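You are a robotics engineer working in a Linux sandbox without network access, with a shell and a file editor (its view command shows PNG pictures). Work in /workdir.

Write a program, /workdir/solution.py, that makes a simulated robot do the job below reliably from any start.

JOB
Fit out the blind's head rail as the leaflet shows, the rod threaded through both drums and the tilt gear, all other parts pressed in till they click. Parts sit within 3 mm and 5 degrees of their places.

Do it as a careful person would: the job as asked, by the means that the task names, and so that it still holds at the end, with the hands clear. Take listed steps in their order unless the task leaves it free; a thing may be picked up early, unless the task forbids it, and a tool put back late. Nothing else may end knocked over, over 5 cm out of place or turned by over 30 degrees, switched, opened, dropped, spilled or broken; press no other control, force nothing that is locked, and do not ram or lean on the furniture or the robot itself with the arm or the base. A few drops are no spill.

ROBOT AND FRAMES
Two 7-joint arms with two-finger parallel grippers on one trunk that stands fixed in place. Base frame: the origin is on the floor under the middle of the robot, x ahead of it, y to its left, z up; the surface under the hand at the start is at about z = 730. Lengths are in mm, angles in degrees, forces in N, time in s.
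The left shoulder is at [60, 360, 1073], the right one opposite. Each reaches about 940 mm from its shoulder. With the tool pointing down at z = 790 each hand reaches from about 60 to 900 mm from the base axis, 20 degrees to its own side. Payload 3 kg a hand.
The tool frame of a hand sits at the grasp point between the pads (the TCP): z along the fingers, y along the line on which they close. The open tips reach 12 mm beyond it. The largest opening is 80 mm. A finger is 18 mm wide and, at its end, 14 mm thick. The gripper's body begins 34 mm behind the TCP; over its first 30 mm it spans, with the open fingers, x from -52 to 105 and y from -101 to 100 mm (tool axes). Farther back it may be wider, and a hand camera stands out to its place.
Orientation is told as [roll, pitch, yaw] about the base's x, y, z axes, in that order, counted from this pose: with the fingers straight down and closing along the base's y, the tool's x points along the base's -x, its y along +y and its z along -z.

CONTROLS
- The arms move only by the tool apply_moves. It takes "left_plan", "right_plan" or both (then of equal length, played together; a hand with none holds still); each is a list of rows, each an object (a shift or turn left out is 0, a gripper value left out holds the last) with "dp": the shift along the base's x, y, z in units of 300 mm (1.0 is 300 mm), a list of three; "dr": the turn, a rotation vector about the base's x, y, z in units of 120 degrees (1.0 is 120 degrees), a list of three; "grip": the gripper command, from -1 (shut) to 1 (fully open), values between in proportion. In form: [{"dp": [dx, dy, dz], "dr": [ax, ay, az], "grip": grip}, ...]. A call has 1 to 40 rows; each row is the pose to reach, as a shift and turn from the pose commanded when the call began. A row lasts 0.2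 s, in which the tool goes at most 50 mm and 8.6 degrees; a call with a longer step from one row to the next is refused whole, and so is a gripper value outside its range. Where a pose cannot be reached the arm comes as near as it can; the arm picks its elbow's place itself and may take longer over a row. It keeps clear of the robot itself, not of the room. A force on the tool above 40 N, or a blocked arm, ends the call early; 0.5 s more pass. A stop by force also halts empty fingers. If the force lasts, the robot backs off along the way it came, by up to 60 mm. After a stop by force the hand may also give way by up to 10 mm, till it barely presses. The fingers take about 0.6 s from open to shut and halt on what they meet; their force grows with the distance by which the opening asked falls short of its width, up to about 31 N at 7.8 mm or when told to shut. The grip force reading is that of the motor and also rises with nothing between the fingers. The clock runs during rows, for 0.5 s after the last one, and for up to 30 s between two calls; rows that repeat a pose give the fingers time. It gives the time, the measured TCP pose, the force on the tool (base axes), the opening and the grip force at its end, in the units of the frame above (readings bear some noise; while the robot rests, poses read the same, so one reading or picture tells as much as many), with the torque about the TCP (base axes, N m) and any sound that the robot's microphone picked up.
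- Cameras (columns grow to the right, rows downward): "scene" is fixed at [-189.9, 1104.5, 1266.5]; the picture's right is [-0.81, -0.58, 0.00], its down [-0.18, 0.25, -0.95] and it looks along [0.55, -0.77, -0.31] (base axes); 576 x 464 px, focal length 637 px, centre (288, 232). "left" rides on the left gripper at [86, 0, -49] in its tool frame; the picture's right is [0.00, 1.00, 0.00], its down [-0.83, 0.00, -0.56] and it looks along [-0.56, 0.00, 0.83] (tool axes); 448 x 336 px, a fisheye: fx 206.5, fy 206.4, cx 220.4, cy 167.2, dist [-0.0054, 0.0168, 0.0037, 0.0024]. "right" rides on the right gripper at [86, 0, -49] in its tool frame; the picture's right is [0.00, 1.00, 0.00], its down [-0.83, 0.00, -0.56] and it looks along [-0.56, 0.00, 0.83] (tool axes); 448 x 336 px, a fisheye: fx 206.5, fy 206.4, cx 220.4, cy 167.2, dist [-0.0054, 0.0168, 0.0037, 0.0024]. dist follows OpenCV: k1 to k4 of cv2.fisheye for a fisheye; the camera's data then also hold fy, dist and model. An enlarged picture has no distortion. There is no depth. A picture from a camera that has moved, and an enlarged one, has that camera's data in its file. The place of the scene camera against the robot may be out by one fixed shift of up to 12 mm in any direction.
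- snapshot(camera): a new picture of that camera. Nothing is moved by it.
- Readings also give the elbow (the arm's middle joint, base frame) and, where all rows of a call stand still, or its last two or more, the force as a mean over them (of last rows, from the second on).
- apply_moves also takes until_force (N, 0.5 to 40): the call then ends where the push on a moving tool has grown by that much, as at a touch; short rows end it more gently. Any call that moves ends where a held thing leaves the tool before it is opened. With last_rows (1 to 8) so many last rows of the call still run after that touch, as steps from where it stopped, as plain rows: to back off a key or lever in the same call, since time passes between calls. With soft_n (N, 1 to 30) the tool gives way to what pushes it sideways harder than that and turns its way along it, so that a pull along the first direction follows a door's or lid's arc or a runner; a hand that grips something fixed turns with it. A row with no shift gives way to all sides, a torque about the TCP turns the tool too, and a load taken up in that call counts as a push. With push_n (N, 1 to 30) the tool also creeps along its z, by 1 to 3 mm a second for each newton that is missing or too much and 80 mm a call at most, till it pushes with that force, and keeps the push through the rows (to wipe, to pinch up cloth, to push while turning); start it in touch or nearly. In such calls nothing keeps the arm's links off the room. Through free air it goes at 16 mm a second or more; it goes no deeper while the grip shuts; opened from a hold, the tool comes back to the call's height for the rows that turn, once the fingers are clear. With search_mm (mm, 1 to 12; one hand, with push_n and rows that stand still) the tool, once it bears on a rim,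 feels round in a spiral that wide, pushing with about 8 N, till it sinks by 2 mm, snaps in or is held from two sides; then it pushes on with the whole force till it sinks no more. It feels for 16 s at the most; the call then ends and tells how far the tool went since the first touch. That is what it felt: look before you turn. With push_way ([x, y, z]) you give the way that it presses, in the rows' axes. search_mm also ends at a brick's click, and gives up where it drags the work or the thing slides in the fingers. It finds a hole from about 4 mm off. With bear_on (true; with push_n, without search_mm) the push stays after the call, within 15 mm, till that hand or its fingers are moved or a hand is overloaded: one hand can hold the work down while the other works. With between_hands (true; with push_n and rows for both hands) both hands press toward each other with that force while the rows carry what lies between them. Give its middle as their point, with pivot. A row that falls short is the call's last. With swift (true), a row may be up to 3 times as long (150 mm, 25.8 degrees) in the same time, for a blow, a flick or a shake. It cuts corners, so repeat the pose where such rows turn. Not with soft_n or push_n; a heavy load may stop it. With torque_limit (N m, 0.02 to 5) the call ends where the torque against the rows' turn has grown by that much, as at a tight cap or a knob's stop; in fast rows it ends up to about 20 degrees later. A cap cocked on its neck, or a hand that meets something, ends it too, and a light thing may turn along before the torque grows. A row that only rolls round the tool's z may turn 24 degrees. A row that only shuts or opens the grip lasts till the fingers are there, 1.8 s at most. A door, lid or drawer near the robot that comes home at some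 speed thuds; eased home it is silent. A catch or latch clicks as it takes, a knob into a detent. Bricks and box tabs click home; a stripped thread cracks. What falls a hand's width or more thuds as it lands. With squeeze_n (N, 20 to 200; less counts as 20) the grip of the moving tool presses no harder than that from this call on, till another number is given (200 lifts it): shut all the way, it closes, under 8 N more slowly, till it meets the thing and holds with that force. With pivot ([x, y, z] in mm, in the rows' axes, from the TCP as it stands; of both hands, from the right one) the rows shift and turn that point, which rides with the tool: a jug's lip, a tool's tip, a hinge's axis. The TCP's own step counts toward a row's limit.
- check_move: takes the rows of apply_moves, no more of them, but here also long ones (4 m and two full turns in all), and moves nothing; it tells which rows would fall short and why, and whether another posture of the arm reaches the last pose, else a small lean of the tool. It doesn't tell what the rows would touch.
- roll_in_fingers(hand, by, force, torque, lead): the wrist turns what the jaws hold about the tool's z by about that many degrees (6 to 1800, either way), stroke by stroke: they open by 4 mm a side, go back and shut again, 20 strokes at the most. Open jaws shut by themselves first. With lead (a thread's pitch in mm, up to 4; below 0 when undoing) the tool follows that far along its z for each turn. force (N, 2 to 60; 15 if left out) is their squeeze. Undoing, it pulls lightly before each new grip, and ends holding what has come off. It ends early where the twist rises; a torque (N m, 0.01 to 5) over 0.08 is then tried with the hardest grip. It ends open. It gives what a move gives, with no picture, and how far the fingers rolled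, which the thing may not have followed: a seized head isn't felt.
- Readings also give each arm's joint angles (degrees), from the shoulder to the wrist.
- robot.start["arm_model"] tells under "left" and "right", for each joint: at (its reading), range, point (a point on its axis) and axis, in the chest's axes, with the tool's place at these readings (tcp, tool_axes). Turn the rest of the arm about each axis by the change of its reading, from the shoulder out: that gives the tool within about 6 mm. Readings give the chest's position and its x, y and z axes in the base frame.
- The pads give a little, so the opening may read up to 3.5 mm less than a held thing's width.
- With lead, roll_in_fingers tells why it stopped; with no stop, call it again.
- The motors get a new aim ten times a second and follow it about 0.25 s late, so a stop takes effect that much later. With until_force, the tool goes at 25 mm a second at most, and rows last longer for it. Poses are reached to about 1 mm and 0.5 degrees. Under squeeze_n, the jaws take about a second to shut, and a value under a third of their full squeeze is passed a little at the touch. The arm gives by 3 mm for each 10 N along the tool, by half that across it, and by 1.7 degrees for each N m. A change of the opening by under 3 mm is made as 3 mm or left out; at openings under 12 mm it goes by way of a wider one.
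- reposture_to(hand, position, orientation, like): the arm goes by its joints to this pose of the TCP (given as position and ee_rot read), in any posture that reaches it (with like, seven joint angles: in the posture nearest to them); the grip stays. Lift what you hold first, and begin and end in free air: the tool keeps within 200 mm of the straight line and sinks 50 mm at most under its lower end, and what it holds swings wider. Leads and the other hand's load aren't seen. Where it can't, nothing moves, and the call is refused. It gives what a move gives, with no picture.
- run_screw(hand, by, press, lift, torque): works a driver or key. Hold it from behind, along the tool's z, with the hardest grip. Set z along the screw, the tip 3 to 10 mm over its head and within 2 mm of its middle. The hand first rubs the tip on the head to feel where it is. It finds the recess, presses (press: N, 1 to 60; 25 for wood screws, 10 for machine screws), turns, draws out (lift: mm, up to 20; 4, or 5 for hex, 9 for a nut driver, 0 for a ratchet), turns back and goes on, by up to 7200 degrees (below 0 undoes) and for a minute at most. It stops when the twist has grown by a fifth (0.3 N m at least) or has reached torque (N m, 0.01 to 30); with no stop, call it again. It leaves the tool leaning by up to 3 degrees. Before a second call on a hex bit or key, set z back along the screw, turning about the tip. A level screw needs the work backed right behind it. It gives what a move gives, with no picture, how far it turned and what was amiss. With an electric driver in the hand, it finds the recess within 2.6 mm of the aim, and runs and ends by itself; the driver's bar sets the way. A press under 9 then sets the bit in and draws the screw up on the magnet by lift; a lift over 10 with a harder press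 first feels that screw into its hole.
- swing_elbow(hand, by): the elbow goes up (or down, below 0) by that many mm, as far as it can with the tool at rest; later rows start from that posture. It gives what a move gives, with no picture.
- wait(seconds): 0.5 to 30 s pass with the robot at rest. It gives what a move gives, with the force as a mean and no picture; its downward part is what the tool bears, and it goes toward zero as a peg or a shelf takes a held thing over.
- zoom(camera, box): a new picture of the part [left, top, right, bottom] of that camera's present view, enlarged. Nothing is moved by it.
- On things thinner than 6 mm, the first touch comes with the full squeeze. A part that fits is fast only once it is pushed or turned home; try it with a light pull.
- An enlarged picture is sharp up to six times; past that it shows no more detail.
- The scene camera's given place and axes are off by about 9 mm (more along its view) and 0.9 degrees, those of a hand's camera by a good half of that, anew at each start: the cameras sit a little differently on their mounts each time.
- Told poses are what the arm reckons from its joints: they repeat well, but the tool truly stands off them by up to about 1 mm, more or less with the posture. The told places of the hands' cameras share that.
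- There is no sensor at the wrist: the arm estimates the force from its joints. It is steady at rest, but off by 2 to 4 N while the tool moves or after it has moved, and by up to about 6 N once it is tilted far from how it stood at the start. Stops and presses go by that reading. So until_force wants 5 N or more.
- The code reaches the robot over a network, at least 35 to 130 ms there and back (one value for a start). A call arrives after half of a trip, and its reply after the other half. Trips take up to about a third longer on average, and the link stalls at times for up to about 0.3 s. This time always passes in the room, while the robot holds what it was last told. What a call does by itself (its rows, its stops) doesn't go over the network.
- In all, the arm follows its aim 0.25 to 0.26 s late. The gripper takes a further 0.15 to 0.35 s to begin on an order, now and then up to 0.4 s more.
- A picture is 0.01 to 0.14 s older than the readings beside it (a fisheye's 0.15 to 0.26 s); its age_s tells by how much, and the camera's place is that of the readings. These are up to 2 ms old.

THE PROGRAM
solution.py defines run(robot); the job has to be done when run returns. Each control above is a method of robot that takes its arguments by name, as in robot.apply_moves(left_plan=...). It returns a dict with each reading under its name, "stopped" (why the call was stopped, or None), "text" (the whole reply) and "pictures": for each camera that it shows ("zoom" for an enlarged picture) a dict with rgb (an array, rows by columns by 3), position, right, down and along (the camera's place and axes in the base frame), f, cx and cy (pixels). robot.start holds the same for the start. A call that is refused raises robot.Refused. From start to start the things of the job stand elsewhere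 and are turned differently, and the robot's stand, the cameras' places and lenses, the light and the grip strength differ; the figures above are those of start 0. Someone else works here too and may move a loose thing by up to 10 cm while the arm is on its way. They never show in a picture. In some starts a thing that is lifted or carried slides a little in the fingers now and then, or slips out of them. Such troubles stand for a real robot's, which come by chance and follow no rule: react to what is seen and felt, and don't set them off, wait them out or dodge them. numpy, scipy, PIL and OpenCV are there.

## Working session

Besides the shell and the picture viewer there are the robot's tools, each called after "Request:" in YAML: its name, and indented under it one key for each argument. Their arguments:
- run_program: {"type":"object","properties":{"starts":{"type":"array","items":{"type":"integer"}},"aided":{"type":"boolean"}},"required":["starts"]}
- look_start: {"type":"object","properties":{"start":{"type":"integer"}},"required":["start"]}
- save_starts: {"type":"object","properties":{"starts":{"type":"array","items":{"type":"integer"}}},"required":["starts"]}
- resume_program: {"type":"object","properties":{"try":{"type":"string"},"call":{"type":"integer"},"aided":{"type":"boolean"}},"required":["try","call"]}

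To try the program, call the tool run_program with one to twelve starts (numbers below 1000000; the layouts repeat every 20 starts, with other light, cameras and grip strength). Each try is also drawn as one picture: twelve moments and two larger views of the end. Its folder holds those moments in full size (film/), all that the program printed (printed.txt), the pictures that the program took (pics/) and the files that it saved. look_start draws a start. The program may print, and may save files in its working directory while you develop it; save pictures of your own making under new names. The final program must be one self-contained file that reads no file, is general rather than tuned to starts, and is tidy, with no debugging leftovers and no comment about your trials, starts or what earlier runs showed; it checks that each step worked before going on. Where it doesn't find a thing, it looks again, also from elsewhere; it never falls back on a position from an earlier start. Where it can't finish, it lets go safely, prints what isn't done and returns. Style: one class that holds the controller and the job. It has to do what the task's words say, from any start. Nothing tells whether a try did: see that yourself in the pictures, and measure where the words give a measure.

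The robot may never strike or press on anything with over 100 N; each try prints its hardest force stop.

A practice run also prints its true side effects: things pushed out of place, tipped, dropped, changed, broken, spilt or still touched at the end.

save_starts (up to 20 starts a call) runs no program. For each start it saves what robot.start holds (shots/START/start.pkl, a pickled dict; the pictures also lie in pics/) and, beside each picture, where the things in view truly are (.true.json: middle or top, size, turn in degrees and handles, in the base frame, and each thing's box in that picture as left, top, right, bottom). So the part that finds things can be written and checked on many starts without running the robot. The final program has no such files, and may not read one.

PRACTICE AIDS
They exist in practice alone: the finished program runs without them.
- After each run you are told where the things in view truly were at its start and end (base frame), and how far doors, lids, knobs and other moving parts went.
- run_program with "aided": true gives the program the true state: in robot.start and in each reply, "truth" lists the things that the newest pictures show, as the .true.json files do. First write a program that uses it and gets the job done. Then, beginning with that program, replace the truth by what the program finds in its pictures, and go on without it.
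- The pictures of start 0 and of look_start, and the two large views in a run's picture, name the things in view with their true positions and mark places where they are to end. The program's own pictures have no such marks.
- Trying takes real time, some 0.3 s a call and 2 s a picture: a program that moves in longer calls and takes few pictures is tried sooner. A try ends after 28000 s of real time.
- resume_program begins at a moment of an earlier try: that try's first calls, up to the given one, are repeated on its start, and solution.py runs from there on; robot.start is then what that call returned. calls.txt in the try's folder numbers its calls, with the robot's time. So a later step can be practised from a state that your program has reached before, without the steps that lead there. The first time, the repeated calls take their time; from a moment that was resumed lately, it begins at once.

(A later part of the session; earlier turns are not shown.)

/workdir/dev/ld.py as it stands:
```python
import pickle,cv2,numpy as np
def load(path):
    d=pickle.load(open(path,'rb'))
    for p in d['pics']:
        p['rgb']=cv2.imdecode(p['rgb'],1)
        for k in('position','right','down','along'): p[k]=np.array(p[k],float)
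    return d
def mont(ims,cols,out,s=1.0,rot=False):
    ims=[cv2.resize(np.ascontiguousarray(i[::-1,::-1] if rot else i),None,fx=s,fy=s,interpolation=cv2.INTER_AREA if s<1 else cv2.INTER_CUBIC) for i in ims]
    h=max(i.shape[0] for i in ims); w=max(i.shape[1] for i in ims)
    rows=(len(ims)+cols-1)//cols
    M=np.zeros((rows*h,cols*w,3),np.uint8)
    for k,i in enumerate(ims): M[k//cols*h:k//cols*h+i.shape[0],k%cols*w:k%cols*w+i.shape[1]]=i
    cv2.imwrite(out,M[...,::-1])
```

View /workdir/dev/out/a.png

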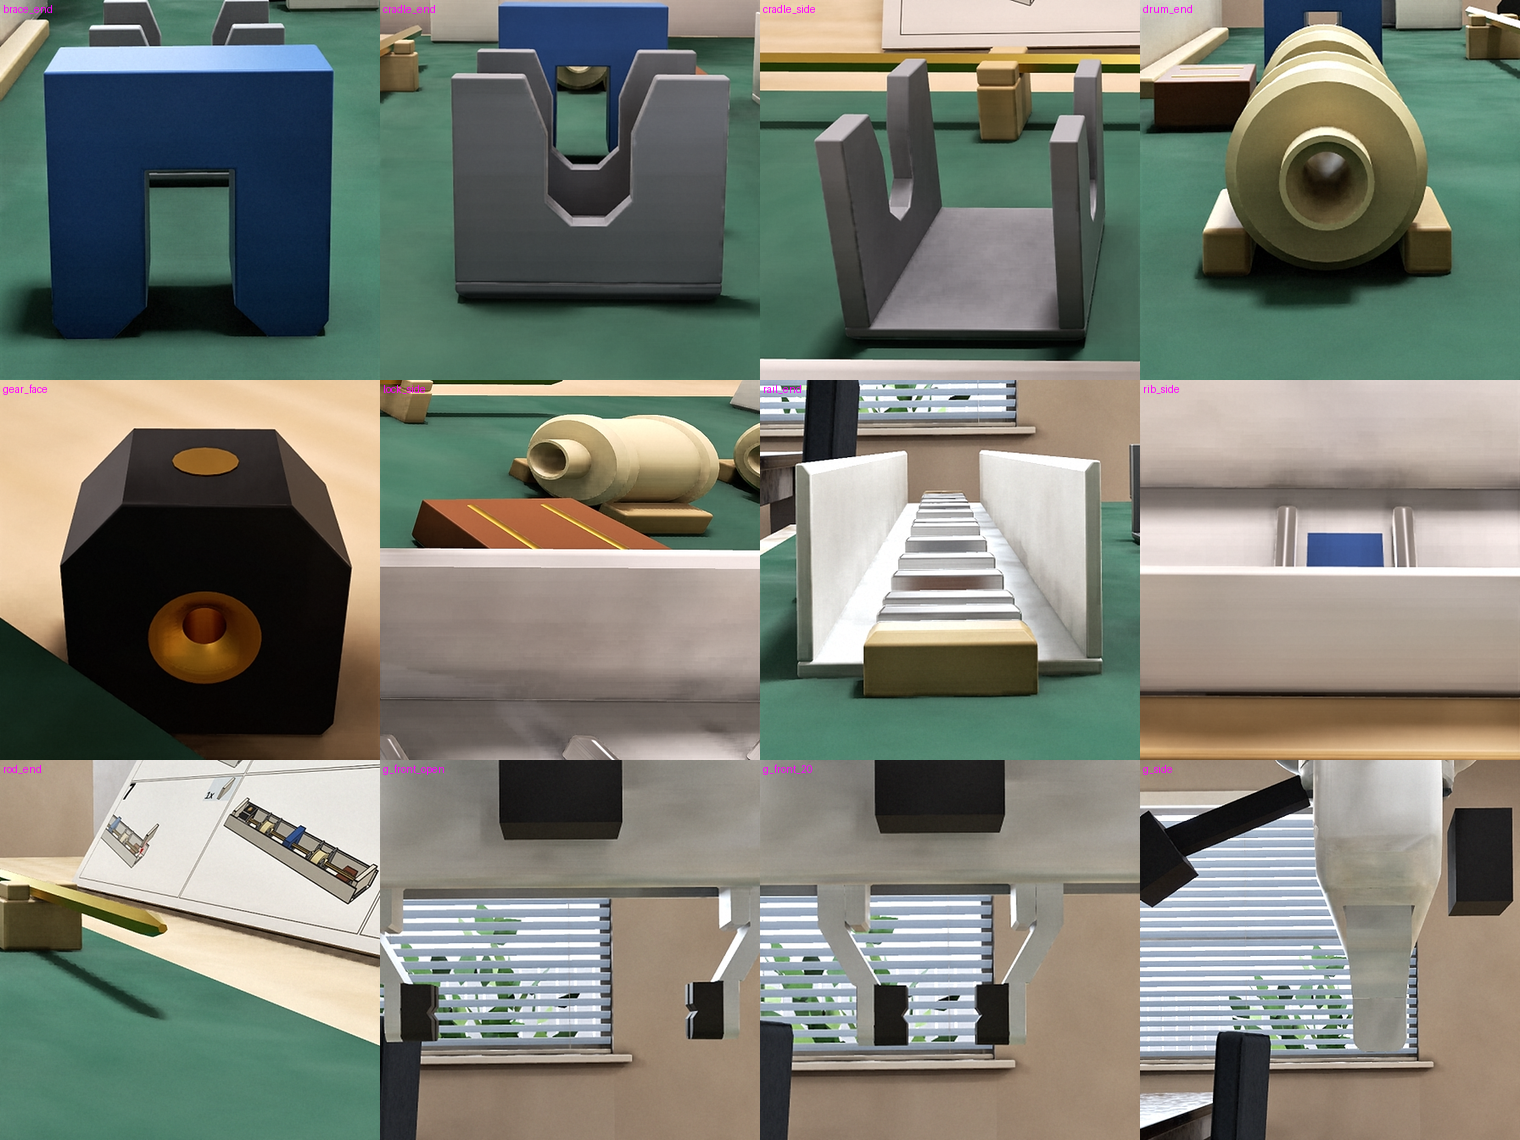

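```bash
mkdir -p /workdir/dev/src; cd /workdir; cat > dev/src/10_geom.py <<'E'
"""Fit out a blind's head rail with two arms.

Every thing of the job is modelled as a union of convex pieces. The models are matched to the
edges in the hand cameras' pictures to find the things, and they also serve to plan grasps that
touch nothing else. Lengths are in mm, angles in degrees, forces in N; poses are 4 x 4 matrices.
"""
import itertools
from types import SimpleNamespace

import cv2
import numpy as np
from numpy.lib.stride_tricks import sliding_window_view
from scipy.spatial import ConvexHull
from scipy.spatial.transform import Rotation


# ---------------------------------------------------------------- poses

def pose(position=(0, 0, 0), turn=(0, 0, 0)):
    """The pose with that position and rotation vector."""
    matrix = np.eye(4)
    matrix[:3, :3] = cv2.Rodrigues(np.radians(np.asarray(turn, float)))[0]
    matrix[:3, 3] = position
    return matrix


def inverse(matrix):
    return np.linalg.inv(matrix)


def carry(matrix, points):
    return np.asarray(points, float) @ matrix[:3, :3].T + matrix[:3, 3]


def shifted(matrix, shift):
    return pose(shift) @ matrix


def turn_of(matrix):
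    return Rotation.from_matrix(matrix[:3, :3]).as_rotvec(degrees=True)


def length(vector):
    return float(np.linalg.norm(vector))


def heading(vector):
    return float(np.degrees(np.arctan2(vector[1], vector[0])))


def angle_between(a, b):
    return float(np.degrees(np.arccos(np.clip(np.dot(a, b) / length(a) / length(b), -1, 1))))


def tilt_of(matrix):
    return angle_between(matrix[:3, 2], (0, 0, 1))


# ---------------------------------------------------------------- shapes

def box(xs, ys, zs):
    return np.array(list(itertools.product(xs, ys, zs)), float)


def prism(section, ys):
    """A section given in (x, z), drawn out along y."""
    return np.array([(x, y, z) for x, z in section for y in ys], float)


def lathe(profile, z=0.0, sides=20):
    """A profile given in (y, radius), spun round a line along y at height z."""
    angles = np.arange(sides) * 2 * np.pi / sides
    return np.array([(r * np.cos(a), y, z + r * np.sin(a)) for y, r in profile for a in angles])


def both_sides(piece, axis=0):
    return [piece, piece * np.where(np.arange(3) == axis, -1, 1)]


def footed(half_x, half_y, top):
    """A block whose bottom edges are chamfered."""
    return np.vstack([box((2 - half_x, half_x - 2), (1 - half_y, half_y - 1), (0,)),
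                      box((-half_x, half_x), (-half_y, half_y), (2, top))])


def depths(shape, points):
    """How far points (in the shape's frame) lie outside each of its pieces; negative inside."""
    return np.maximum.reduceat(points @ shape.planes[:, :3].T + shape.planes[:, 3], shape.firsts, axis=1)


def make_shape(pieces, marks=(), plain=(), spacing=2.5):
    """A union of convex pieces, with points along its edges and on its skin.

    marks are flat prints that only show edges; plain pieces only hide things and take up room.
    """
    planes, edges, skin = [], [], []
    for number, corners in enumerate([*pieces, *plain, *marks]):
        hull = ConvexHull(corners)
        solid = number < len(pieces) + len(plain)
        if solid:
            planes.append(np.unique(hull.equations.round(5) + 0.0, axis=0))
            for a, b, c in corners[hull.simplices]:
                a, b, c = max(((a, b, c), (b, c, a), (c, a, b)), key=lambda t: length(t[1] - t[2]))
                us, vs = (np.linspace(0, 1, int(length(side) / (2 * spacing)) + 2) for side in (b - a, c - a))
                skin += [a + u * (b - a) + v * (c - a) for u in us for v in vs if u + v < 1.001]
        if solid and number >= len(pieces):
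            continue
        normals = hull.equations[:, :3]
        for i, k in itertools.product(range(len(normals)), range(3)):
            j = hull.neighbors[i, k]
            a, b = corners[np.delete(hull.simplices[i], k)]
            if j < i or normals[i] @ normals[j] > 0.9999 or length(b - a) < 1:
                continue
            count = max(1, round(length(b - a) / spacing))
            edges += [(a + (b - a) * (n + 0.5) / count, (b - a) / length(b - a), normals[i], normals[j])
                      for n in range(count)]
    corners = np.vstack([*pieces, *plain])
    shape = SimpleNamespace(
        pieces=[*pieces, *plain], corners=corners, low=corners.min(0), high=corners.max(0),
        middle=(corners.min(0) + corners.max(0)) / 2, planes=np.vstack(planes),
        firsts=np.cumsum([0] + [len(p) for p in planes[:-1]]), skin=np.unique(np.round(skin, 1), axis=0))
    edges = np.array(edges).reshape(-1, 4, 3)
    point, tangent, one, other = edges.transpose(1, 0, 2)
    cosine = np.sum(one * other, axis=1, keepdims=True)
    keep = np.ones(len(edges), bool)
    for face, beside in ((one, other), (other, one)):
        onward = beside - cosine * face
        onward /= np.linalg.norm(onward, axis=1, keepdims=True)
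        keep &= depths(shape, point + 0.4 * onward - 0.03 * face).min(axis=1) > 0
    shape.edges, shape.sharp = edges[keep], cosine[keep, 0] < 0.85
    return shape


def make_thing(shape, place, name=None):
    return SimpleNamespace(shape=shape, pose=place, name=name)


def middle_of(thing):
    return carry(thing.pose, thing.shape.middle)


def hidden(thing, points, eye):
    """Which of these points the thing hides from the eye."""
    shape, back = thing.shape, inverse(thing.pose)
    points, eye = carry(back, points), carry(back, eye)
    rays = points - eye
    along = np.clip(rays @ (shape.middle - eye) / np.sum(rays * rays, axis=1), 0, 1)
    near = np.linalg.norm(eye + along[:, None] * rays - shape.middle, axis=1) < length(shape.high - shape.middle)
    at_point = points[near] @ shape.planes[:, :3].T + shape.planes[:, 3] + 0.15
    at_eye = shape.planes[:, :3] @ eye + shape.planes[:, 3] + 0.15
    crossing = at_point / np.where(at_point == at_eye, 1e-9, at_point - at_eye)
    enters = np.where(at_point > 0, np.where(at_eye > 0, 2, crossing), 0)
    leaves = np.where((at_point <= 0) & (at_eye > 0), crossing, 1)
    near[near] = np.any(np.maximum.reduceat(enters, shape.firsts, axis=1)
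                        < np.minimum.reduceat(leaves, shape.firsts, axis=1), axis=1)
    return near


def clearance(points, things, enough=12.0):
    """The least distance from the points to the things, counted up to enough."""
    least = enough
    for thing in things:
        local = carry(inverse(thing.pose), points)
        local = local[np.all((local > thing.shape.low - least) & (local < thing.shape.high + least), axis=1)]
        if len(local):
            least = min(least, depths(thing.shape, local).min())
    return float(least)

E
cat > dev/src/20_models.py <<'E'

# ---------------------------------------------------------------- the things of the job
# A part's frame has its origin under its middle, y along the rail (toward the gear) and z up.

TABLE_Z = 730.0
BOARD_Z = 748.0
FLOOR = 3.0
ROD_HEIGHT = 22.5
ROD_HALF = 209.0
RAIL_ON_BOARD = (-80.0, 130.0, 0.0)
THICKNESS = {'lock': 30, 'gear': 34, 'plug': 12, 'cradle': 46, 'brace': 20}
SEATS = [('plug', 219), ('gear', 180), ('cradle', 95), ('brace', 0), ('cradle', -95), ('lock', -175), ('plug', -219)]


def rail_shape():
    walls = both_sides(prism([(25.9, 0), (28.5, 0), (28.5, 40), (27.9, 40), (25.9, 38)], (-230, 230)))
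    ribs, patches = [], []
    for kind, y in SEATS:
        half = THICKNESS[kind] / 2
        rib = np.vstack([box((-15, 15), (half + 0.4, half + 4.4), (FLOOR, 9)),
                         box((-14, 14), (half + 1.9, half + 2.9), (10.5,))])
        ribs += [piece + (0, y, 0) for piece in both_sides(rib, 1)]
        if kind != 'plug':
            patches.append(box((-12, 12), (y - half + 2, y + half - 2), (FLOOR - 0.1, FLOOR + 0.2)))
    return make_shape(walls + [box((-25.9, 25.9), (-230, 230), (0, FLOOR))], patches, ribs, spacing=3)


def board_shape():
    holders = both_sides(box((29, 41), (-151, 151), (0, 8))) + both_sides(box((-16, 16), (231, 245), (0, 10)), 1)
    chocks = [piece + (28, y, 0) for y in (-135, -220) for piece in both_sides(box((12, 20), (-15, 15), (0, 8)))]
    rests = [piece + (121, 0, 0) for piece in both_sides(box((-11, 11), (103, 117), (0, 24)), 1)]
    return make_shape([box((-155, 155), (-400, 400), (TABLE_Z - BOARD_Z, 0))],
                      plain=[piece + RAIL_ON_BOARD for piece in holders] + chocks + rests, spacing=8)


def gear_shape():
    body = np.vstack([footed(25, 17, 39), box((-14, 14), (-17, 17), (50,))])
    funnels = both_sides(lathe([(16.9, 10), (17.2, 10)], ROD_HEIGHT), 1)
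    spot = lathe([(49.9, 6), (50.2, 6)], sides=12)[:, [0, 2, 1]]
    return make_shape([body], funnels + [spot])


def cradle_shape():
    sections = [[(7.8, 3), (25, 3), (25, 42.5), (11.5, 42.5), (7.8, 31.5)],
                [(3.3, 3), (7.8, 3), (7.8, 19), (3.3, 14.5)]]
    plate = [half for section in sections for half in both_sides(prism(section, (18, 23)))]
    plate.append(box((-3.3, 3.3), (18, 23), (3, 14.5)))
    return make_shape([footed(25, 23, 3)] + [side for piece in plate for side in both_sides(piece, 1)])


def brace_shape():
    leg = prism([(8, 32), (8, 6), (14, 0), (23, 0), (25, 2), (25, 32)], (-10, 10))
    return make_shape(both_sides(leg) + [box((-25, 25), (-10, 10), (32, 50))])


def drum_shape():
    ends = [lathe([(12, 17), (15, 17), (17, 13)], 17), lathe([(17, 7.5), (25, 7.5)], 17, 14)]
    return make_shape([lathe([(-12, 15.5), (12, 15.5)], 17)] + [side for end in ends for side in both_sides(end, 1)])


def finger_shapes():
    finger = [box((-9, 9), (0, 14.3), (-5.5, 12)),
              np.vstack([box((-9, 9), (6, 14.3), (-5.5,)), box((-11, 11), (18, 26), (-22,))]),
              box((-12, 12), (18, 26), (-34, -22))]
    return make_shape(finger, spacing=1.6)


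def palm_shape():
    body = np.vstack([box((-12, 12), (-102, 102), (-34,)), box((-21, 21), (-102, 102), (-55, -110))])
    return make_shape([], plain=[body, box((-52, -28), (-16, 16), (-85, -44)), box((75, 113), (-14, 14), (-85, -46)),
                                 lathe([(-160, 50), (-105, 50)])[:, [0, 2, 1]]], spacing=3.5)


SHAPES = {
    'lock': make_shape([footed(25, 15, 16)], both_sides(box((9, 13), (-10, 10), (15.9, 16.5)))),
    'gear': gear_shape(),
    'plug': make_shape([footed(25, 6, 50)]),
    'cradle': cradle_shape(),
    'drum': drum_shape(),
    'brace': brace_shape(),
    'rod': make_shape([lathe([(-ROD_HALF, 0.8), (10 - ROD_HALF, 3.25), (ROD_HALF - 10, 3.25), (ROD_HALF, 0.8)], sides=24)]),
    'rail': rail_shape(),
    'board': board_shape(),
    'table': make_shape([], plain=[box((0, 1400), (-1200, 1200), (TABLE_Z - 40, TABLE_Z))], spacing=400),
    'leaflet': make_shape([prism([(0, 0), (135, 265), (193, 0)], (-210, 210))], spacing=8),
    'finger': finger_shapes(),
    'palm': palm_shape(),
}

E
cat > dev/src/30_vision.py <<'E'

# ---------------------------------------------------------------- matching shapes to pictures

def project(view, points):
    """Pixel positions of points of the base frame."""
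    x, y, z = ((np.asarray(points, float) - view.eye[:3, 3]) @ view.eye[:3, :3]).T
    if view.lens is None:
        scale = 1 / np.maximum(z, 1e-3)
    else:
        radius = np.maximum(np.hypot(x, y), 1e-9)
        angle = np.arctan2(radius, z)
        scale = angle * np.polyval([*view.lens[::-1], 1], angle ** 2) / radius
    return np.stack([view.centre[0] + view.focal[0] * x * scale, view.centre[1] + view.focal[1] * y * scale], -1)


def in_frame(view, pixels, margin=3):
    return np.all((pixels > margin) & (pixels < np.array(view.rgb.shape[1::-1]) - 1 - margin), axis=-1)


def pixels_per_mm(view, point):
    return view.focal[0] / length(point - view.eye[:3, 3])


def sample(image, pixels):
    """The image's values at an array (rows by columns by 2) of pixel positions."""
    return cv2.remap(image, np.asarray(pixels, np.float32), None, cv2.INTER_LINEAR)


def edge_tensor(rgb):
    """The colour gradient's products (xx, xy, yy), in units of the picture's grain."""
    smooth = cv2.GaussianBlur(rgb.astype(np.float32), (0, 0), 1.0)
    gx, gy = (cv2.Sobel(smooth, -1, *order, scale=1 / 8) for order in ((1, 0), (0, 1)))
    tensor = np.dstack([(gx * gx).sum(2), (gx * gy).sum(2), (gy * gy).sum(2)])
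    grain = np.sqrt(np.percentile(tensor[..., 0] + tensor[..., 2], 40))
    return tensor / np.float32(1.2 + 1.5 * grain) ** 2


def edge_strength(tensor, nx, ny):
    """The strength of edges that run square to the direction (nx, ny)."""
    xx, xy, yy = np.moveaxis(tensor, -1, 0)
    across = xx * nx * nx + 2 * xy * nx * ny + yy * ny * ny
    return np.sqrt(np.maximum(across - 3 * (xx + yy - across), 0))


def outline(shape, place, view, others=(), every=1):
    """The edge points of a shape that show in a view, their pixels, pixel normals and weights."""
    eye = view.eye[:3, 3]
    point, tangent, one, other = shape.edges[::every].transpose(1, 0, 2)
    toward = carry(inverse(place), eye) - point
    front, back = np.sum(one * toward, axis=1) > 0, np.sum(other * toward, axis=1) > 0
    rim = front != back
    shown = rim | (front & shape.sharp[::every])
    point, tangent, rim = point[shown], tangent[shown], rim[shown]
    pixels = project(view, carry(place, point))
    run = project(view, carry(place, point + tangent)) - pixels
    size = np.linalg.norm(run, axis=1)
    shown = in_frame(view, pixels) & (size > 0.3 * pixels_per_mm(view, carry(place, shape.middle)))
    for thing in [make_thing(shape, place), *others]:
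        shown[shown] = ~hidden(thing, carry(place, point[shown]), eye)
    normals = run[shown, ::-1] * (1, -1) / size[shown, None]
    return point[shown], pixels[shown], normals, np.where(rim[shown], 1.0, 0.5)


def edges_near(view, pixels, normals, reach):
    """Offsets along the normals, and how clearly an edge lies at each (0 to 1)."""
    offsets = np.arange(-np.ceil(reach) - 1, np.ceil(reach) + 2)
    tensor = sample(view.tensor, pixels[:, None] + offsets[:, None] * normals[:, None])
    strength = edge_strength(tensor, normals[:, :1], normals[:, 1:])
    before, here, after = strength[:, :-2], strength[:, 1:-1], strength[:, 2:]
    peak = (here > before) & (here >= after) & (here > 0.7)
    exact = offsets[1:-1] + 0.5 * (before - after) / np.minimum(before - 2 * here + after, -1e-6)
    return exact, np.where(peak, here / (here + 1.5), 0)


def support(shape, place, view, others=()):
    """The weight of the shape's edge points that have an edge in the picture, and of all that show."""
    _, pixels, normals, weights = outline(shape, place, view, [*view.blinds, *others])
    if len(pixels) == 0:
        return np.zeros(2)
    tolerance = max(1.2, 0.6 * pixels_per_mm(view, carry(place, shape.middle)))
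    offsets, clearness = edges_near(view, pixels, normals, tolerance + 1)
    found = np.max(clearness * (np.abs(offsets) < tolerance), axis=1)
    return np.array([weights @ np.minimum(2 * found, 1), weights.sum()])


def agreement(shape, place, views, others=()):
    """The share of the shape's edges that the pictures bear out."""
    found, shown = sum(support(shape, place, view, others) for view in views)
    return found / (shown + 3)


def fit_edges(shape, views, placed, spread, others=(), reaches=(4, 2, 1), start=None):
    """The numbers for which placed(numbers, view) lays the shape's edges on those of the pictures.

    spread tells how far from zero each number is expected; reaches, how far (mm) edges are sought.
    """
    numbers = np.zeros(len(spread)) if start is None else np.array(start, float)
    prior = np.diag(1 / np.square(np.asarray(spread, float)))
    for reach in reaches:
        lines = []
        for view in views:
            place = placed(numbers, view)
            points, pixels, normals, weights = outline(shape, place, view, [*view.blinds, *others])
            if len(points) < 5:
                continue
            scale = pixels_per_mm(view, carry(place, points.mean(0)))
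            width = max(reach * scale, 2.0)
            slopes = [np.sum((project(view, carry(placed(numbers + step, view), points)) - pixels) * normals, axis=1)
                      for step in np.eye(len(numbers)) * 0.01]
            lines.append((np.array(slopes).T * 100, *edges_near(view, pixels, normals, width), weights / scale ** 2, width))
        change = np.zeros(len(numbers))
        for narrowing in (0.6, 0.5, 0.4, 0.35):
            matrix, target = prior.copy(), -prior @ numbers
            for slopes, offsets, clearness, weights, width in lines:
                belief = clearness * np.exp(-0.5 * ((offsets - (slopes @ change)[:, None]) / (narrowing * width)) ** 2)
                best = np.arange(len(belief)), belief.argmax(axis=1)
                weighted = slopes.T * belief[best] * weights
                matrix += weighted @ slopes
                target += weighted @ offsets[best]
            change = np.linalg.solve(matrix, target)
        numbers = numbers + change
    return numbers


def refine(shape, place, views, spread, others=(), reaches=(4, 2, 1)):
    """A pose improved by edges. spread: its doubt along and about its own axes, at its middle."""
    centred, back = place @ pose(shape.middle), pose(-shape.middle)

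    def placed(numbers, view=None):
        return centred @ pose(numbers[:3], numbers[3:]) @ back

    return placed(fit_edges(shape, views, placed, np.maximum(spread, 1e-3), others, reaches))

E
cat > dev/build.py <<'E'
import glob,sys
src=''.join(open(f).read() for f in sorted(glob.glob('/workdir/dev/src/*.py')))
open('/workdir/dev/sol.py','w').write(src.rstrip()+'\n')
if len(sys.argv)>1:
    extra=''.join(open(f).read() for f in sys.argv[1:] if f!='clean')
    open('/workdir/solution.py','w').write(src.rstrip()+'\n'+extra)
E
cat > dev/tv.py <<'E'
import sys; sys.path.insert(0,'/workdir/dev')
from sol import *
from ld import *
import pickle,time
def mkview(p):
    eye=np.eye(4); eye[:3,:3]=np.array([p['right'],p['down'],p['along']]).T; eye[:3,3]=p['position']
    u,_,v=np.linalg.svd(eye[:3,:3]); eye[:3,:3]=u@v
    rgb=np.asarray(p['rgb'],np.uint8)
    V=SimpleNamespace(rgb=rgb,eye=eye,lens=p.get('dist'),centre=(p['cx']-.5,p['cy']-.5),focal=(p['f'],p.get('fy',p['f'])),tensor=edge_tensor(rgb),blinds=[],tag=p.get('tag'),hand=p.get('hand'))
    return V
def draw(view,things,s=2,others=()):
    im=cv2.resize(view.rgb,None,fx=s,fy=s,interpolation=cv2.INTER_CUBIC)
    for t in things:
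        _,px,n,w=outline(t.shape,t.pose,view,[*view.blinds,*others])
        for p,ww in zip(px,w):
            cv2.circle(im,tuple(np.round(((p+.5)*s-.5)*16).astype(int)),16,(255,0,255) if ww==1 else (0,255,255),-1,cv2.LINE_AA,4)
    return im
E
python3 dev/build.py; cat > dev/t1.py <<'E'
from tv import *
for k,s in SHAPES.items(): print(k,len(s.planes),len(s.edges),len(s.skin))
def best(kind,P,f,sp=(5,5,5,2,2,2)):
    v=mkview(pickle.load(open(f,'rb'))); sh=SHAPES[kind]
    bst=None
    for d in itertools.product((-4,0,4),repeat=3):
        T=refine(sh,shifted(P,d),[v],sp,reaches=(4,3,2,1,.6)); a=agreement(sh,T,[v])
        if bst is None or a>bst[0]: bst=(a,T)
    print(kind,f,round(bst[0],2),(bst[1][:3,3]-P[:3,3]).round(1),turn_of(bst[1]@inverse(P)).round(1))
    return draw(v,[make_thing(sh,bst[1])],1.4 if 0 else 2)
R='runs/005_start0/';Q='runs/004_start0/'
ims=[best('brace',pose((448,87,748)),R+'brace_end.pkl'),
best('cradle',pose((448,172,748)),R+'cradle_end.pkl'),
best('cradle',pose((448,172,748)),R+'cradle_side.pkl'),
best('drum',pose((448,-153,749)),R+'drum_end.pkl'),
best('gear',pose((605,361,730),(0,0,-46)),R+'gear_face.pkl'),
best('lock',pose((409,-4,748),(0,0,-88)),Q+'lockA.pkl'),
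best('drum',pose((448,-68,749)),Q+'drumA.pkl'),
best('plug',pose((530,407,748)),Q+'plugA.pkl'),
best('rail',pose((340,197,748)),R+'rail_end.pkl'),
]
mont(ims,3,'dev/out/a.png',0.66,True)
E
time python3 dev/t1.py
```

```text
lock 10 254 309
gear 12 348 604
plug 10 224 394
cradle 74 492 1024
drum 138 672 912
brace 22 280 596
rod 74 4008 2136
rail 160 1584 4948
board 66 564 2602
table 6 0 30
leaflet 5 346 1564
finger 18 268 511
palm 42 0 2759
brace runs/005_start0/brace_end.pkl 0.97 [-0.5 -1.3 -0.9] [ 0.3 -0.3  0.3]
cradle runs/005_start0/cradle_end.pkl 0.97 [-4.3 -1.4 -1.9] [-0.1 -0.2 -0.3]
cradle runs/005_start0/cradle_side.pkl 0.95 [ 1.5 -3.4 -2.1] [ 0.3 -0.2 -0.1]
drum runs/005_start0/drum_end.pkl 0.96 [-0.2 -3.6 -1.1] [-0.1  0.   0.3]
gear runs/005_start0/gear_face.pkl 0.87 [ 2.5 -1.7 -3.3] [-0.1  0.4 -0.2]
lock runs/004_start0/lockA.pkl 0.79 [-2.9  3.   0.7] [0.6 0.3 0.2]
drum runs/004_start0/drumA.pkl 0.9 [-3.1  2.7  2.7] [-0.1 -0.   0.4]
plug runs/004_start0/plugA.pkl 0.97 [-0.9 -3.5 -3.8] [ 0.  -0.3 -0.3]
rail runs/005_start0/rail_end.pkl 0.79 [-1.9 -0.6 -1.7] [-0.1 -0.4  0.3]
real	0m12.167s
user	0m11.553s
sys	0m0.730s
```

View /workdir/dev/out/a.png

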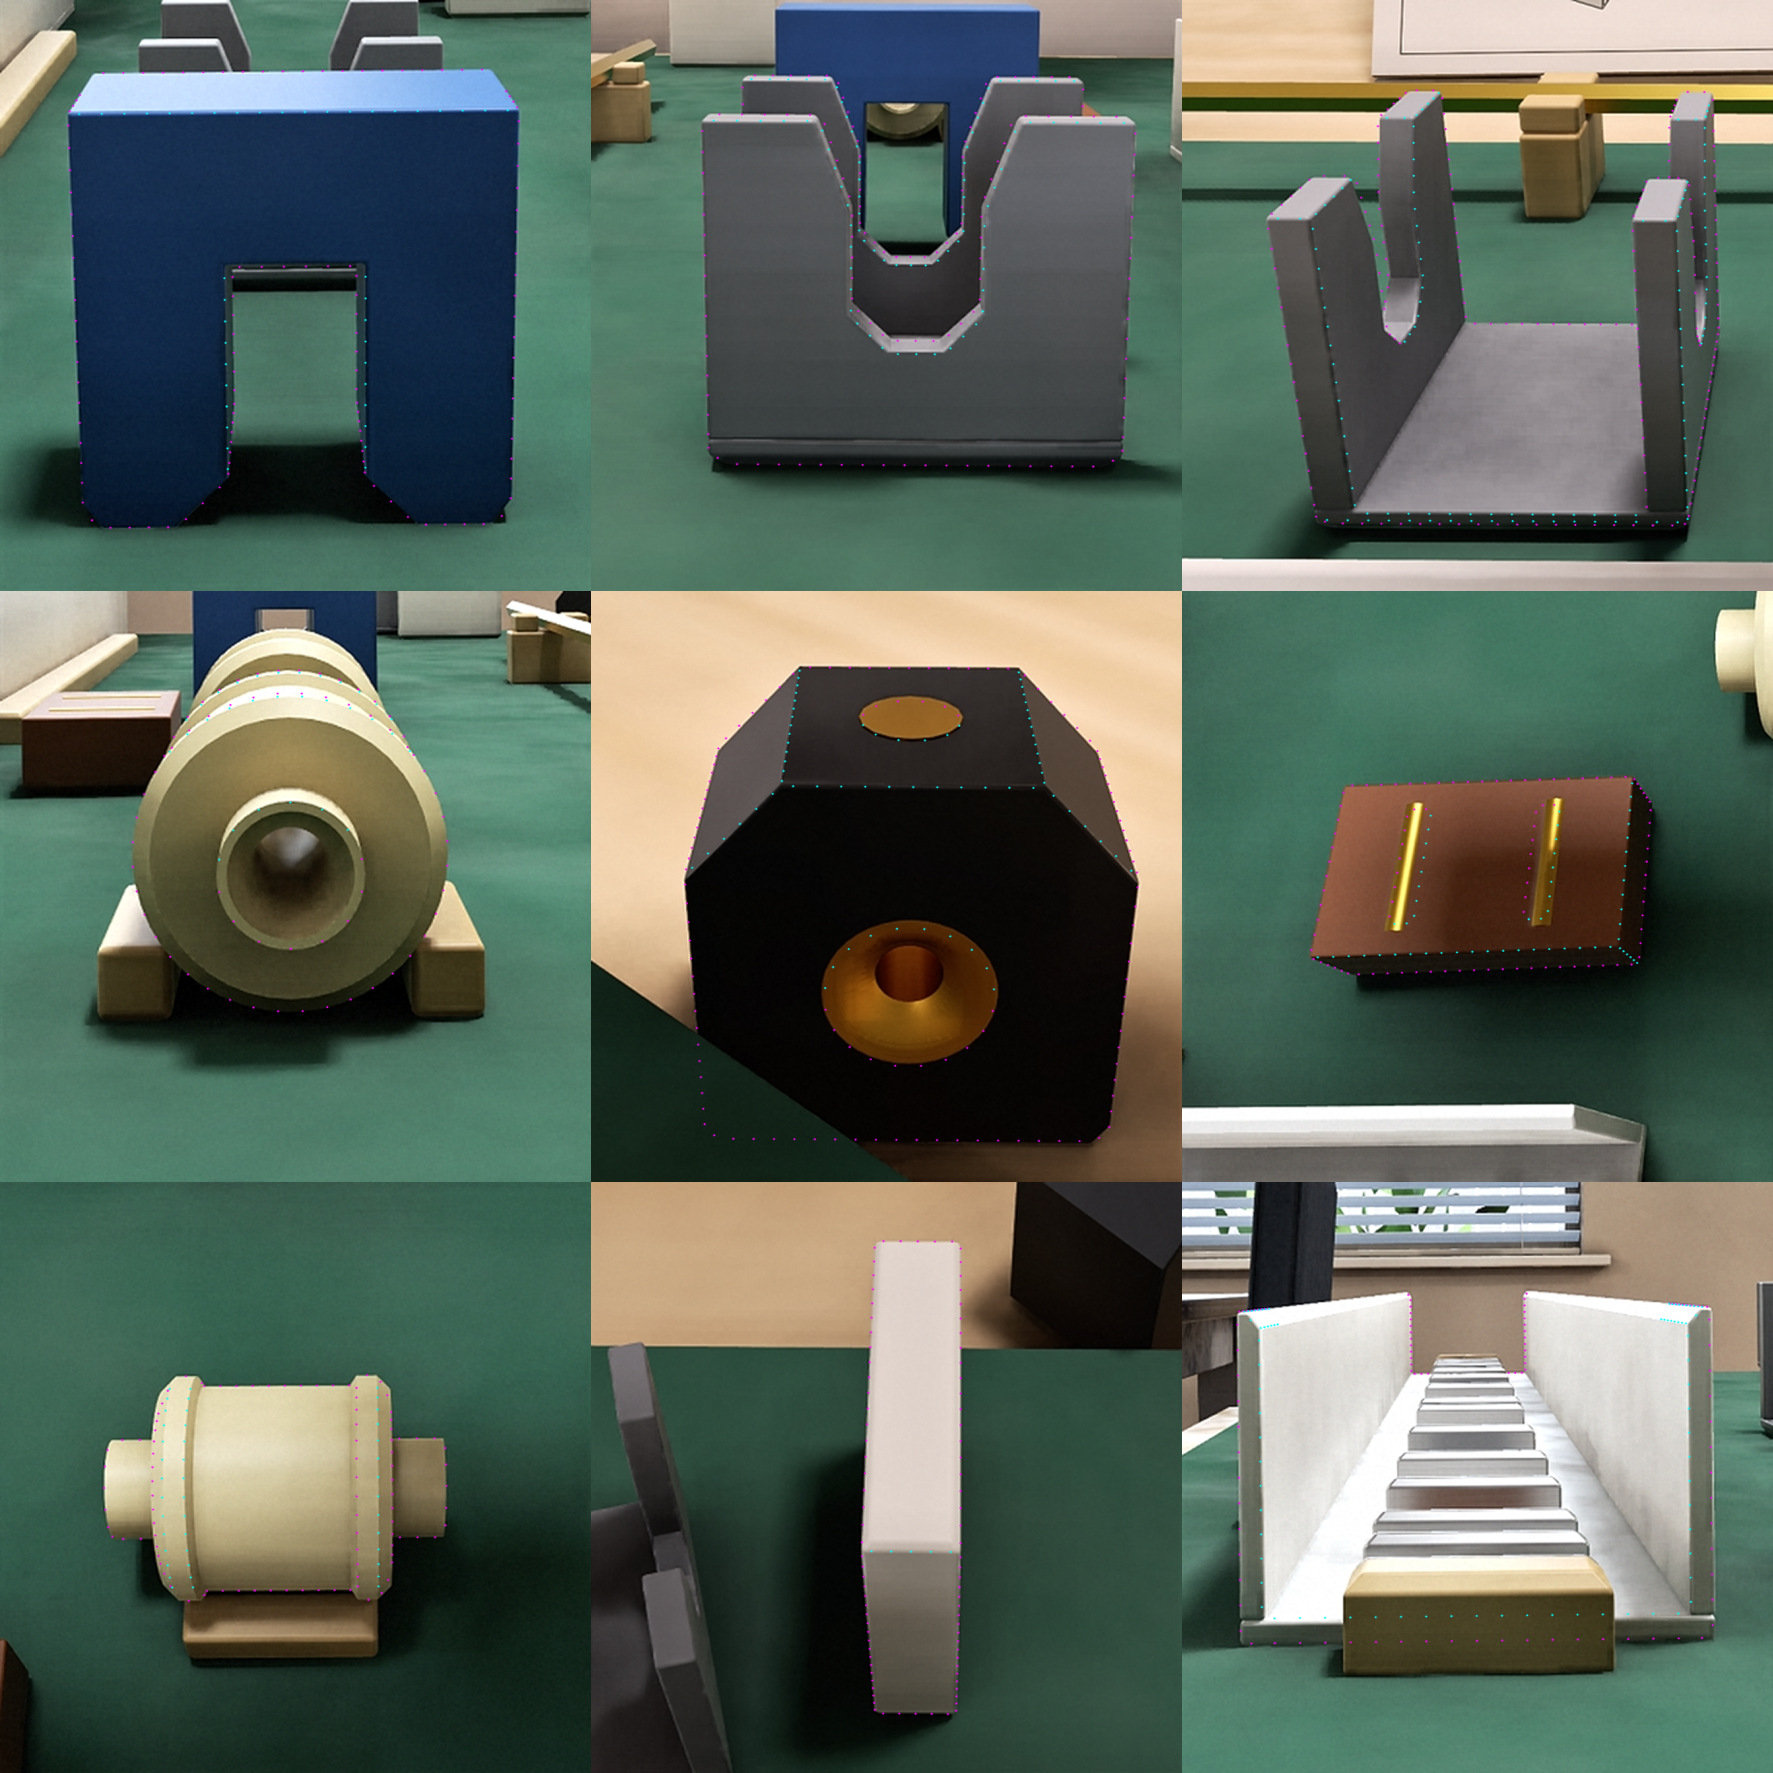

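```bash
cd /workdir; python3 - <<'E'
import re
f='dev/src/20_models.py'; s=open(f).read()
s=s.replace("ROD_HEIGHT = 22.5","ROD_HEIGHT = 23.0")
s=s.replace("both_sides(box((9, 13), (-10, 10), (15.9, 16.5)))","both_sides(box((10.3, 13.7), (-11, 11), (15.9, 16.4)))")
s=s.replace("""    ends = [lathe([(12, 17), (15, 17), (17, 13)], 17), lathe([(17, 7.5), (25, 7.5)], 17, 14)]
    return make_shape([lathe([(-12, 15.5), (12, 15.5)], 17)] + [side for end in ends for side in both_sides(end, 1)])""",
"""    ends = [lathe([(11.5, 15.5), (12.5, 17), (15.5, 17), (17, 15)], 17), lathe([(17, 7.5), (25, 7.5)], 17, 14)]
    return make_shape([lathe([(-11.5, 15.5), (11.5, 15.5)], 17)] + [side for end in ends for side in both_sides(end, 1)],
                      both_sides(lathe([(24.9, 6), (25.2, 6)], 17, 14), 1))""")
open(f,'w').write(s)
E
python3 dev/build.py; cat > dev/t2.py <<'E'
from tv import *
# colour statistics by kind, from the overview pictures and the zooms
def tp(t):
    return pose((t['centre'][0],t['centre'][1],t['foot_top_z'][0]),(0,0,t['yaw']+90))
K={'cord lock':'lock','tilt gear':'gear','end plug':'plug','drum cradle':'cradle','tape drum':'drum','centre brace':'brace','tilt rod':'rod'}
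def lg(rgb):
    l=np.log(np.asarray(rgb,float)+6); return np.stack([l[...,0]-l[...,1],l[...,2]-l[...,1],l.mean(-1)],-1)
from collections import defaultdict
S=defaultdict(list)
for s in (1,3,4,5,7,9,10,13,14,16,17,18):
    d=load(f'runs/008_start{s}/data.pkl')
    rod=[t for t in d['truth'] if t['name']=='tilt rod'][0]['centre']; B=np.array([rod[0]-121,rod[1],748])
    for p in d['pics']:
        v=mkview(p); L=lg(cv2.blur(v.rgb,(3,3)))
        def at(P):
            px=project(v,P); px=px[in_frame(v,px)].round().astype(int); return L[px[:,1],px[:,0]]
        if p['tag']=='over':
            g=at(B+box(np.arange(-140,141,20),np.arange(-380,381,20),(0,))); g=np.median(g,0)
            w=np.median(at(B+box((170,180),np.arange(-380,200,20),(-18,))),0)
            r=np.median(at(B+(-80,130,0)+box((-20,20),np.arange(-200,200,10),(3,))),0)
            S['board'].append(g);S['wood'].append(w);S['rail'].append(r)
            print(s,p['hand'],g.round(2),w.round(2),r.round(2))
        if p['tag'] in K and p['tag']!='tilt rod':
            t=min([t for t in d['truth'] if t['name']==p['tag']],key=lambda t:length(project(v,[t['centre']])[0]-224))
            c=at(np.array(t['centre'])+box(*[np.arange(-6,7,2)]*3))
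            S[p['tag']].append(np.median(c,0))
for k,v in S.items():
    v=np.array(v); print(k,np.percentile(v,[0,10,50,90,100],axis=0).T.round(2).tolist())
E
python3 dev/t2.py
```

```text
1 left [-0.37 -0.24  4.4 ] [ 0.14 -0.22  5.27] [ 0.06 -0.05  5.25]
1 right [-0.41 -0.23  4.39] [ 0.1  -0.18  5.29] [ 0.05 -0.07  5.15]
3 left [-0.34 -0.25  4.23] [ 0.18 -0.23  5.09] [ 0.11 -0.05  5.06]
3 right [-0.44 -0.2   4.38] [ 0.07 -0.15  5.28] [ 0.   -0.02  5.16]
4 left [-0.38 -0.2   4.55] [ 0.12 -0.18  5.37] [ 0.07 -0.06  5.27]
4 right [-0.38 -0.21  4.59] [ 0.07 -0.16  5.46] [ 0.05 -0.04  5.44]
5 left [-0.42 -0.19  4.49] [ 0.12 -0.2   5.29] [ 0.05 -0.07  5.11]
5 right [-0.44 -0.18  4.42] [ 0.09 -0.17  5.27] [ 0.05 -0.06  5.1 ]
7 left [-0.39 -0.2   4.47] [ 0.11 -0.18  5.28] [ 0.05 -0.03  5.3 ]
7 right [-0.46 -0.18  4.38] [ 0.07 -0.13  5.31] [ 0.   -0.02  5.28]
9 left [-0.41 -0.22  4.37] [ 0.11 -0.21  5.22] [ 0.04 -0.03  5.27]
9 right [-0.41 -0.25  4.22] [ 0.12 -0.22  5.13] [ 0.05 -0.06  5.15]
10 left [-0.42 -0.22  4.33] [ 0.08 -0.2   5.15] [ 0.02 -0.04  5.14]
10 right [-0.36 -0.23  4.33] [ 0.15 -0.19  5.2 ] [ 0.08 -0.05  5.28]
13 left [-0.44 -0.2   4.48] [ 0.1  -0.19  5.32] [ 0.02 -0.03  5.37]
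13 right [-0.41 -0.22  4.43] [ 0.12 -0.17  5.34] [ 0.05 -0.06  5.27]
14 left [-0.46 -0.18  4.51] [ 0.06 -0.16  5.4 ] [-0.01 -0.02  5.4 ]
14 right [-0.42 -0.21  4.39] [ 0.1  -0.17  5.28] [ 0.04 -0.06  5.18]
16 left [-0.38 -0.22  4.37] [ 0.14 -0.2   5.26] [ 0.08 -0.03  5.13]
16 right [-0.43 -0.21  4.42] [ 0.1  -0.17  5.34] [ 0.03 -0.03  5.32]
17 left [-0.41 -0.23  4.41] [ 0.11 -0.21  5.25] [ 0.03 -0.04  5.3 ]
17 right [-0.4  -0.26  4.33] [ 0.11 -0.2   5.25] [ 0.05 -0.09  5.14]
18 left [-0.4  -0.22  4.33] [ 0.12 -0.23  5.14] [ 0.06 -0.05  5.19]
18 right [-0.43 -0.2   4.38] [ 0.1  -0.18  5.23] [ 0.03 -0.02  5.24]
board [[-0.46, -0.44, -0.41, -0.38, -0.34], [-0.26, -0.25, -0.21, -0.19, -0.18], [4.22, 4.33, 4.39, 4.5, 4.59]]
wood [[0.06, 0.07, 0.11, 0.14, 0.18], [-0.23, -0.22, -0.19, -0.16, -0.13], [5.09, 5.15, 5.27, 5.36, 5.46]]
rail [[-0.01, 0.01, 0.05, 0.07, 0.11], [-0.09, -0.07, -0.05, -0.02, -0.02], [5.06, 5.11, 5.24, 5.35, 5.44]]
tape drum [[0.02, 0.04, 0.07, 0.1, 0.14], [-0.28, -0.27, -0.19, -0.15, -0.14], [5.04, 5.16, 5.28, 5.42, 5.45]]
cord lock [[0.33, 0.38, 0.5, 0.65, 0.66], [-0.64, -0.6, -0.39, -0.32, -0.22], [3.69, 3.7, 4.32, 4.89, 4.91]]
end plug [[0.0, 0.01, 0.05, 0.1, 0.12], [-0.19, -0.17, -0.11, -0.06, -0.04], [4.29, 4.63, 5.02, 5.15, 5.25]]
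drum cradle [[-0.02, 0.01, 0.05, 0.12, 0.27], [-0.3, -0.03, 0.0, 0.03, 0.04], [3.65, 3.81, 4.78, 5.12, 5.18]]
tilt gear [[0.03, 0.04, 0.08, 0.13, 0.18], [-0.52, -0.04, -0.02, 0.01, 0.02], [3.71, 3.83, 4.23, 4.57, 4.64]]
centre brace [[-0.69, -0.66, -0.64, -0.39, -0.33], [0.26, 0.35, 0.54, 0.57, 0.58], [2.82, 4.0, 4.1, 4.45, 5.01]]
```

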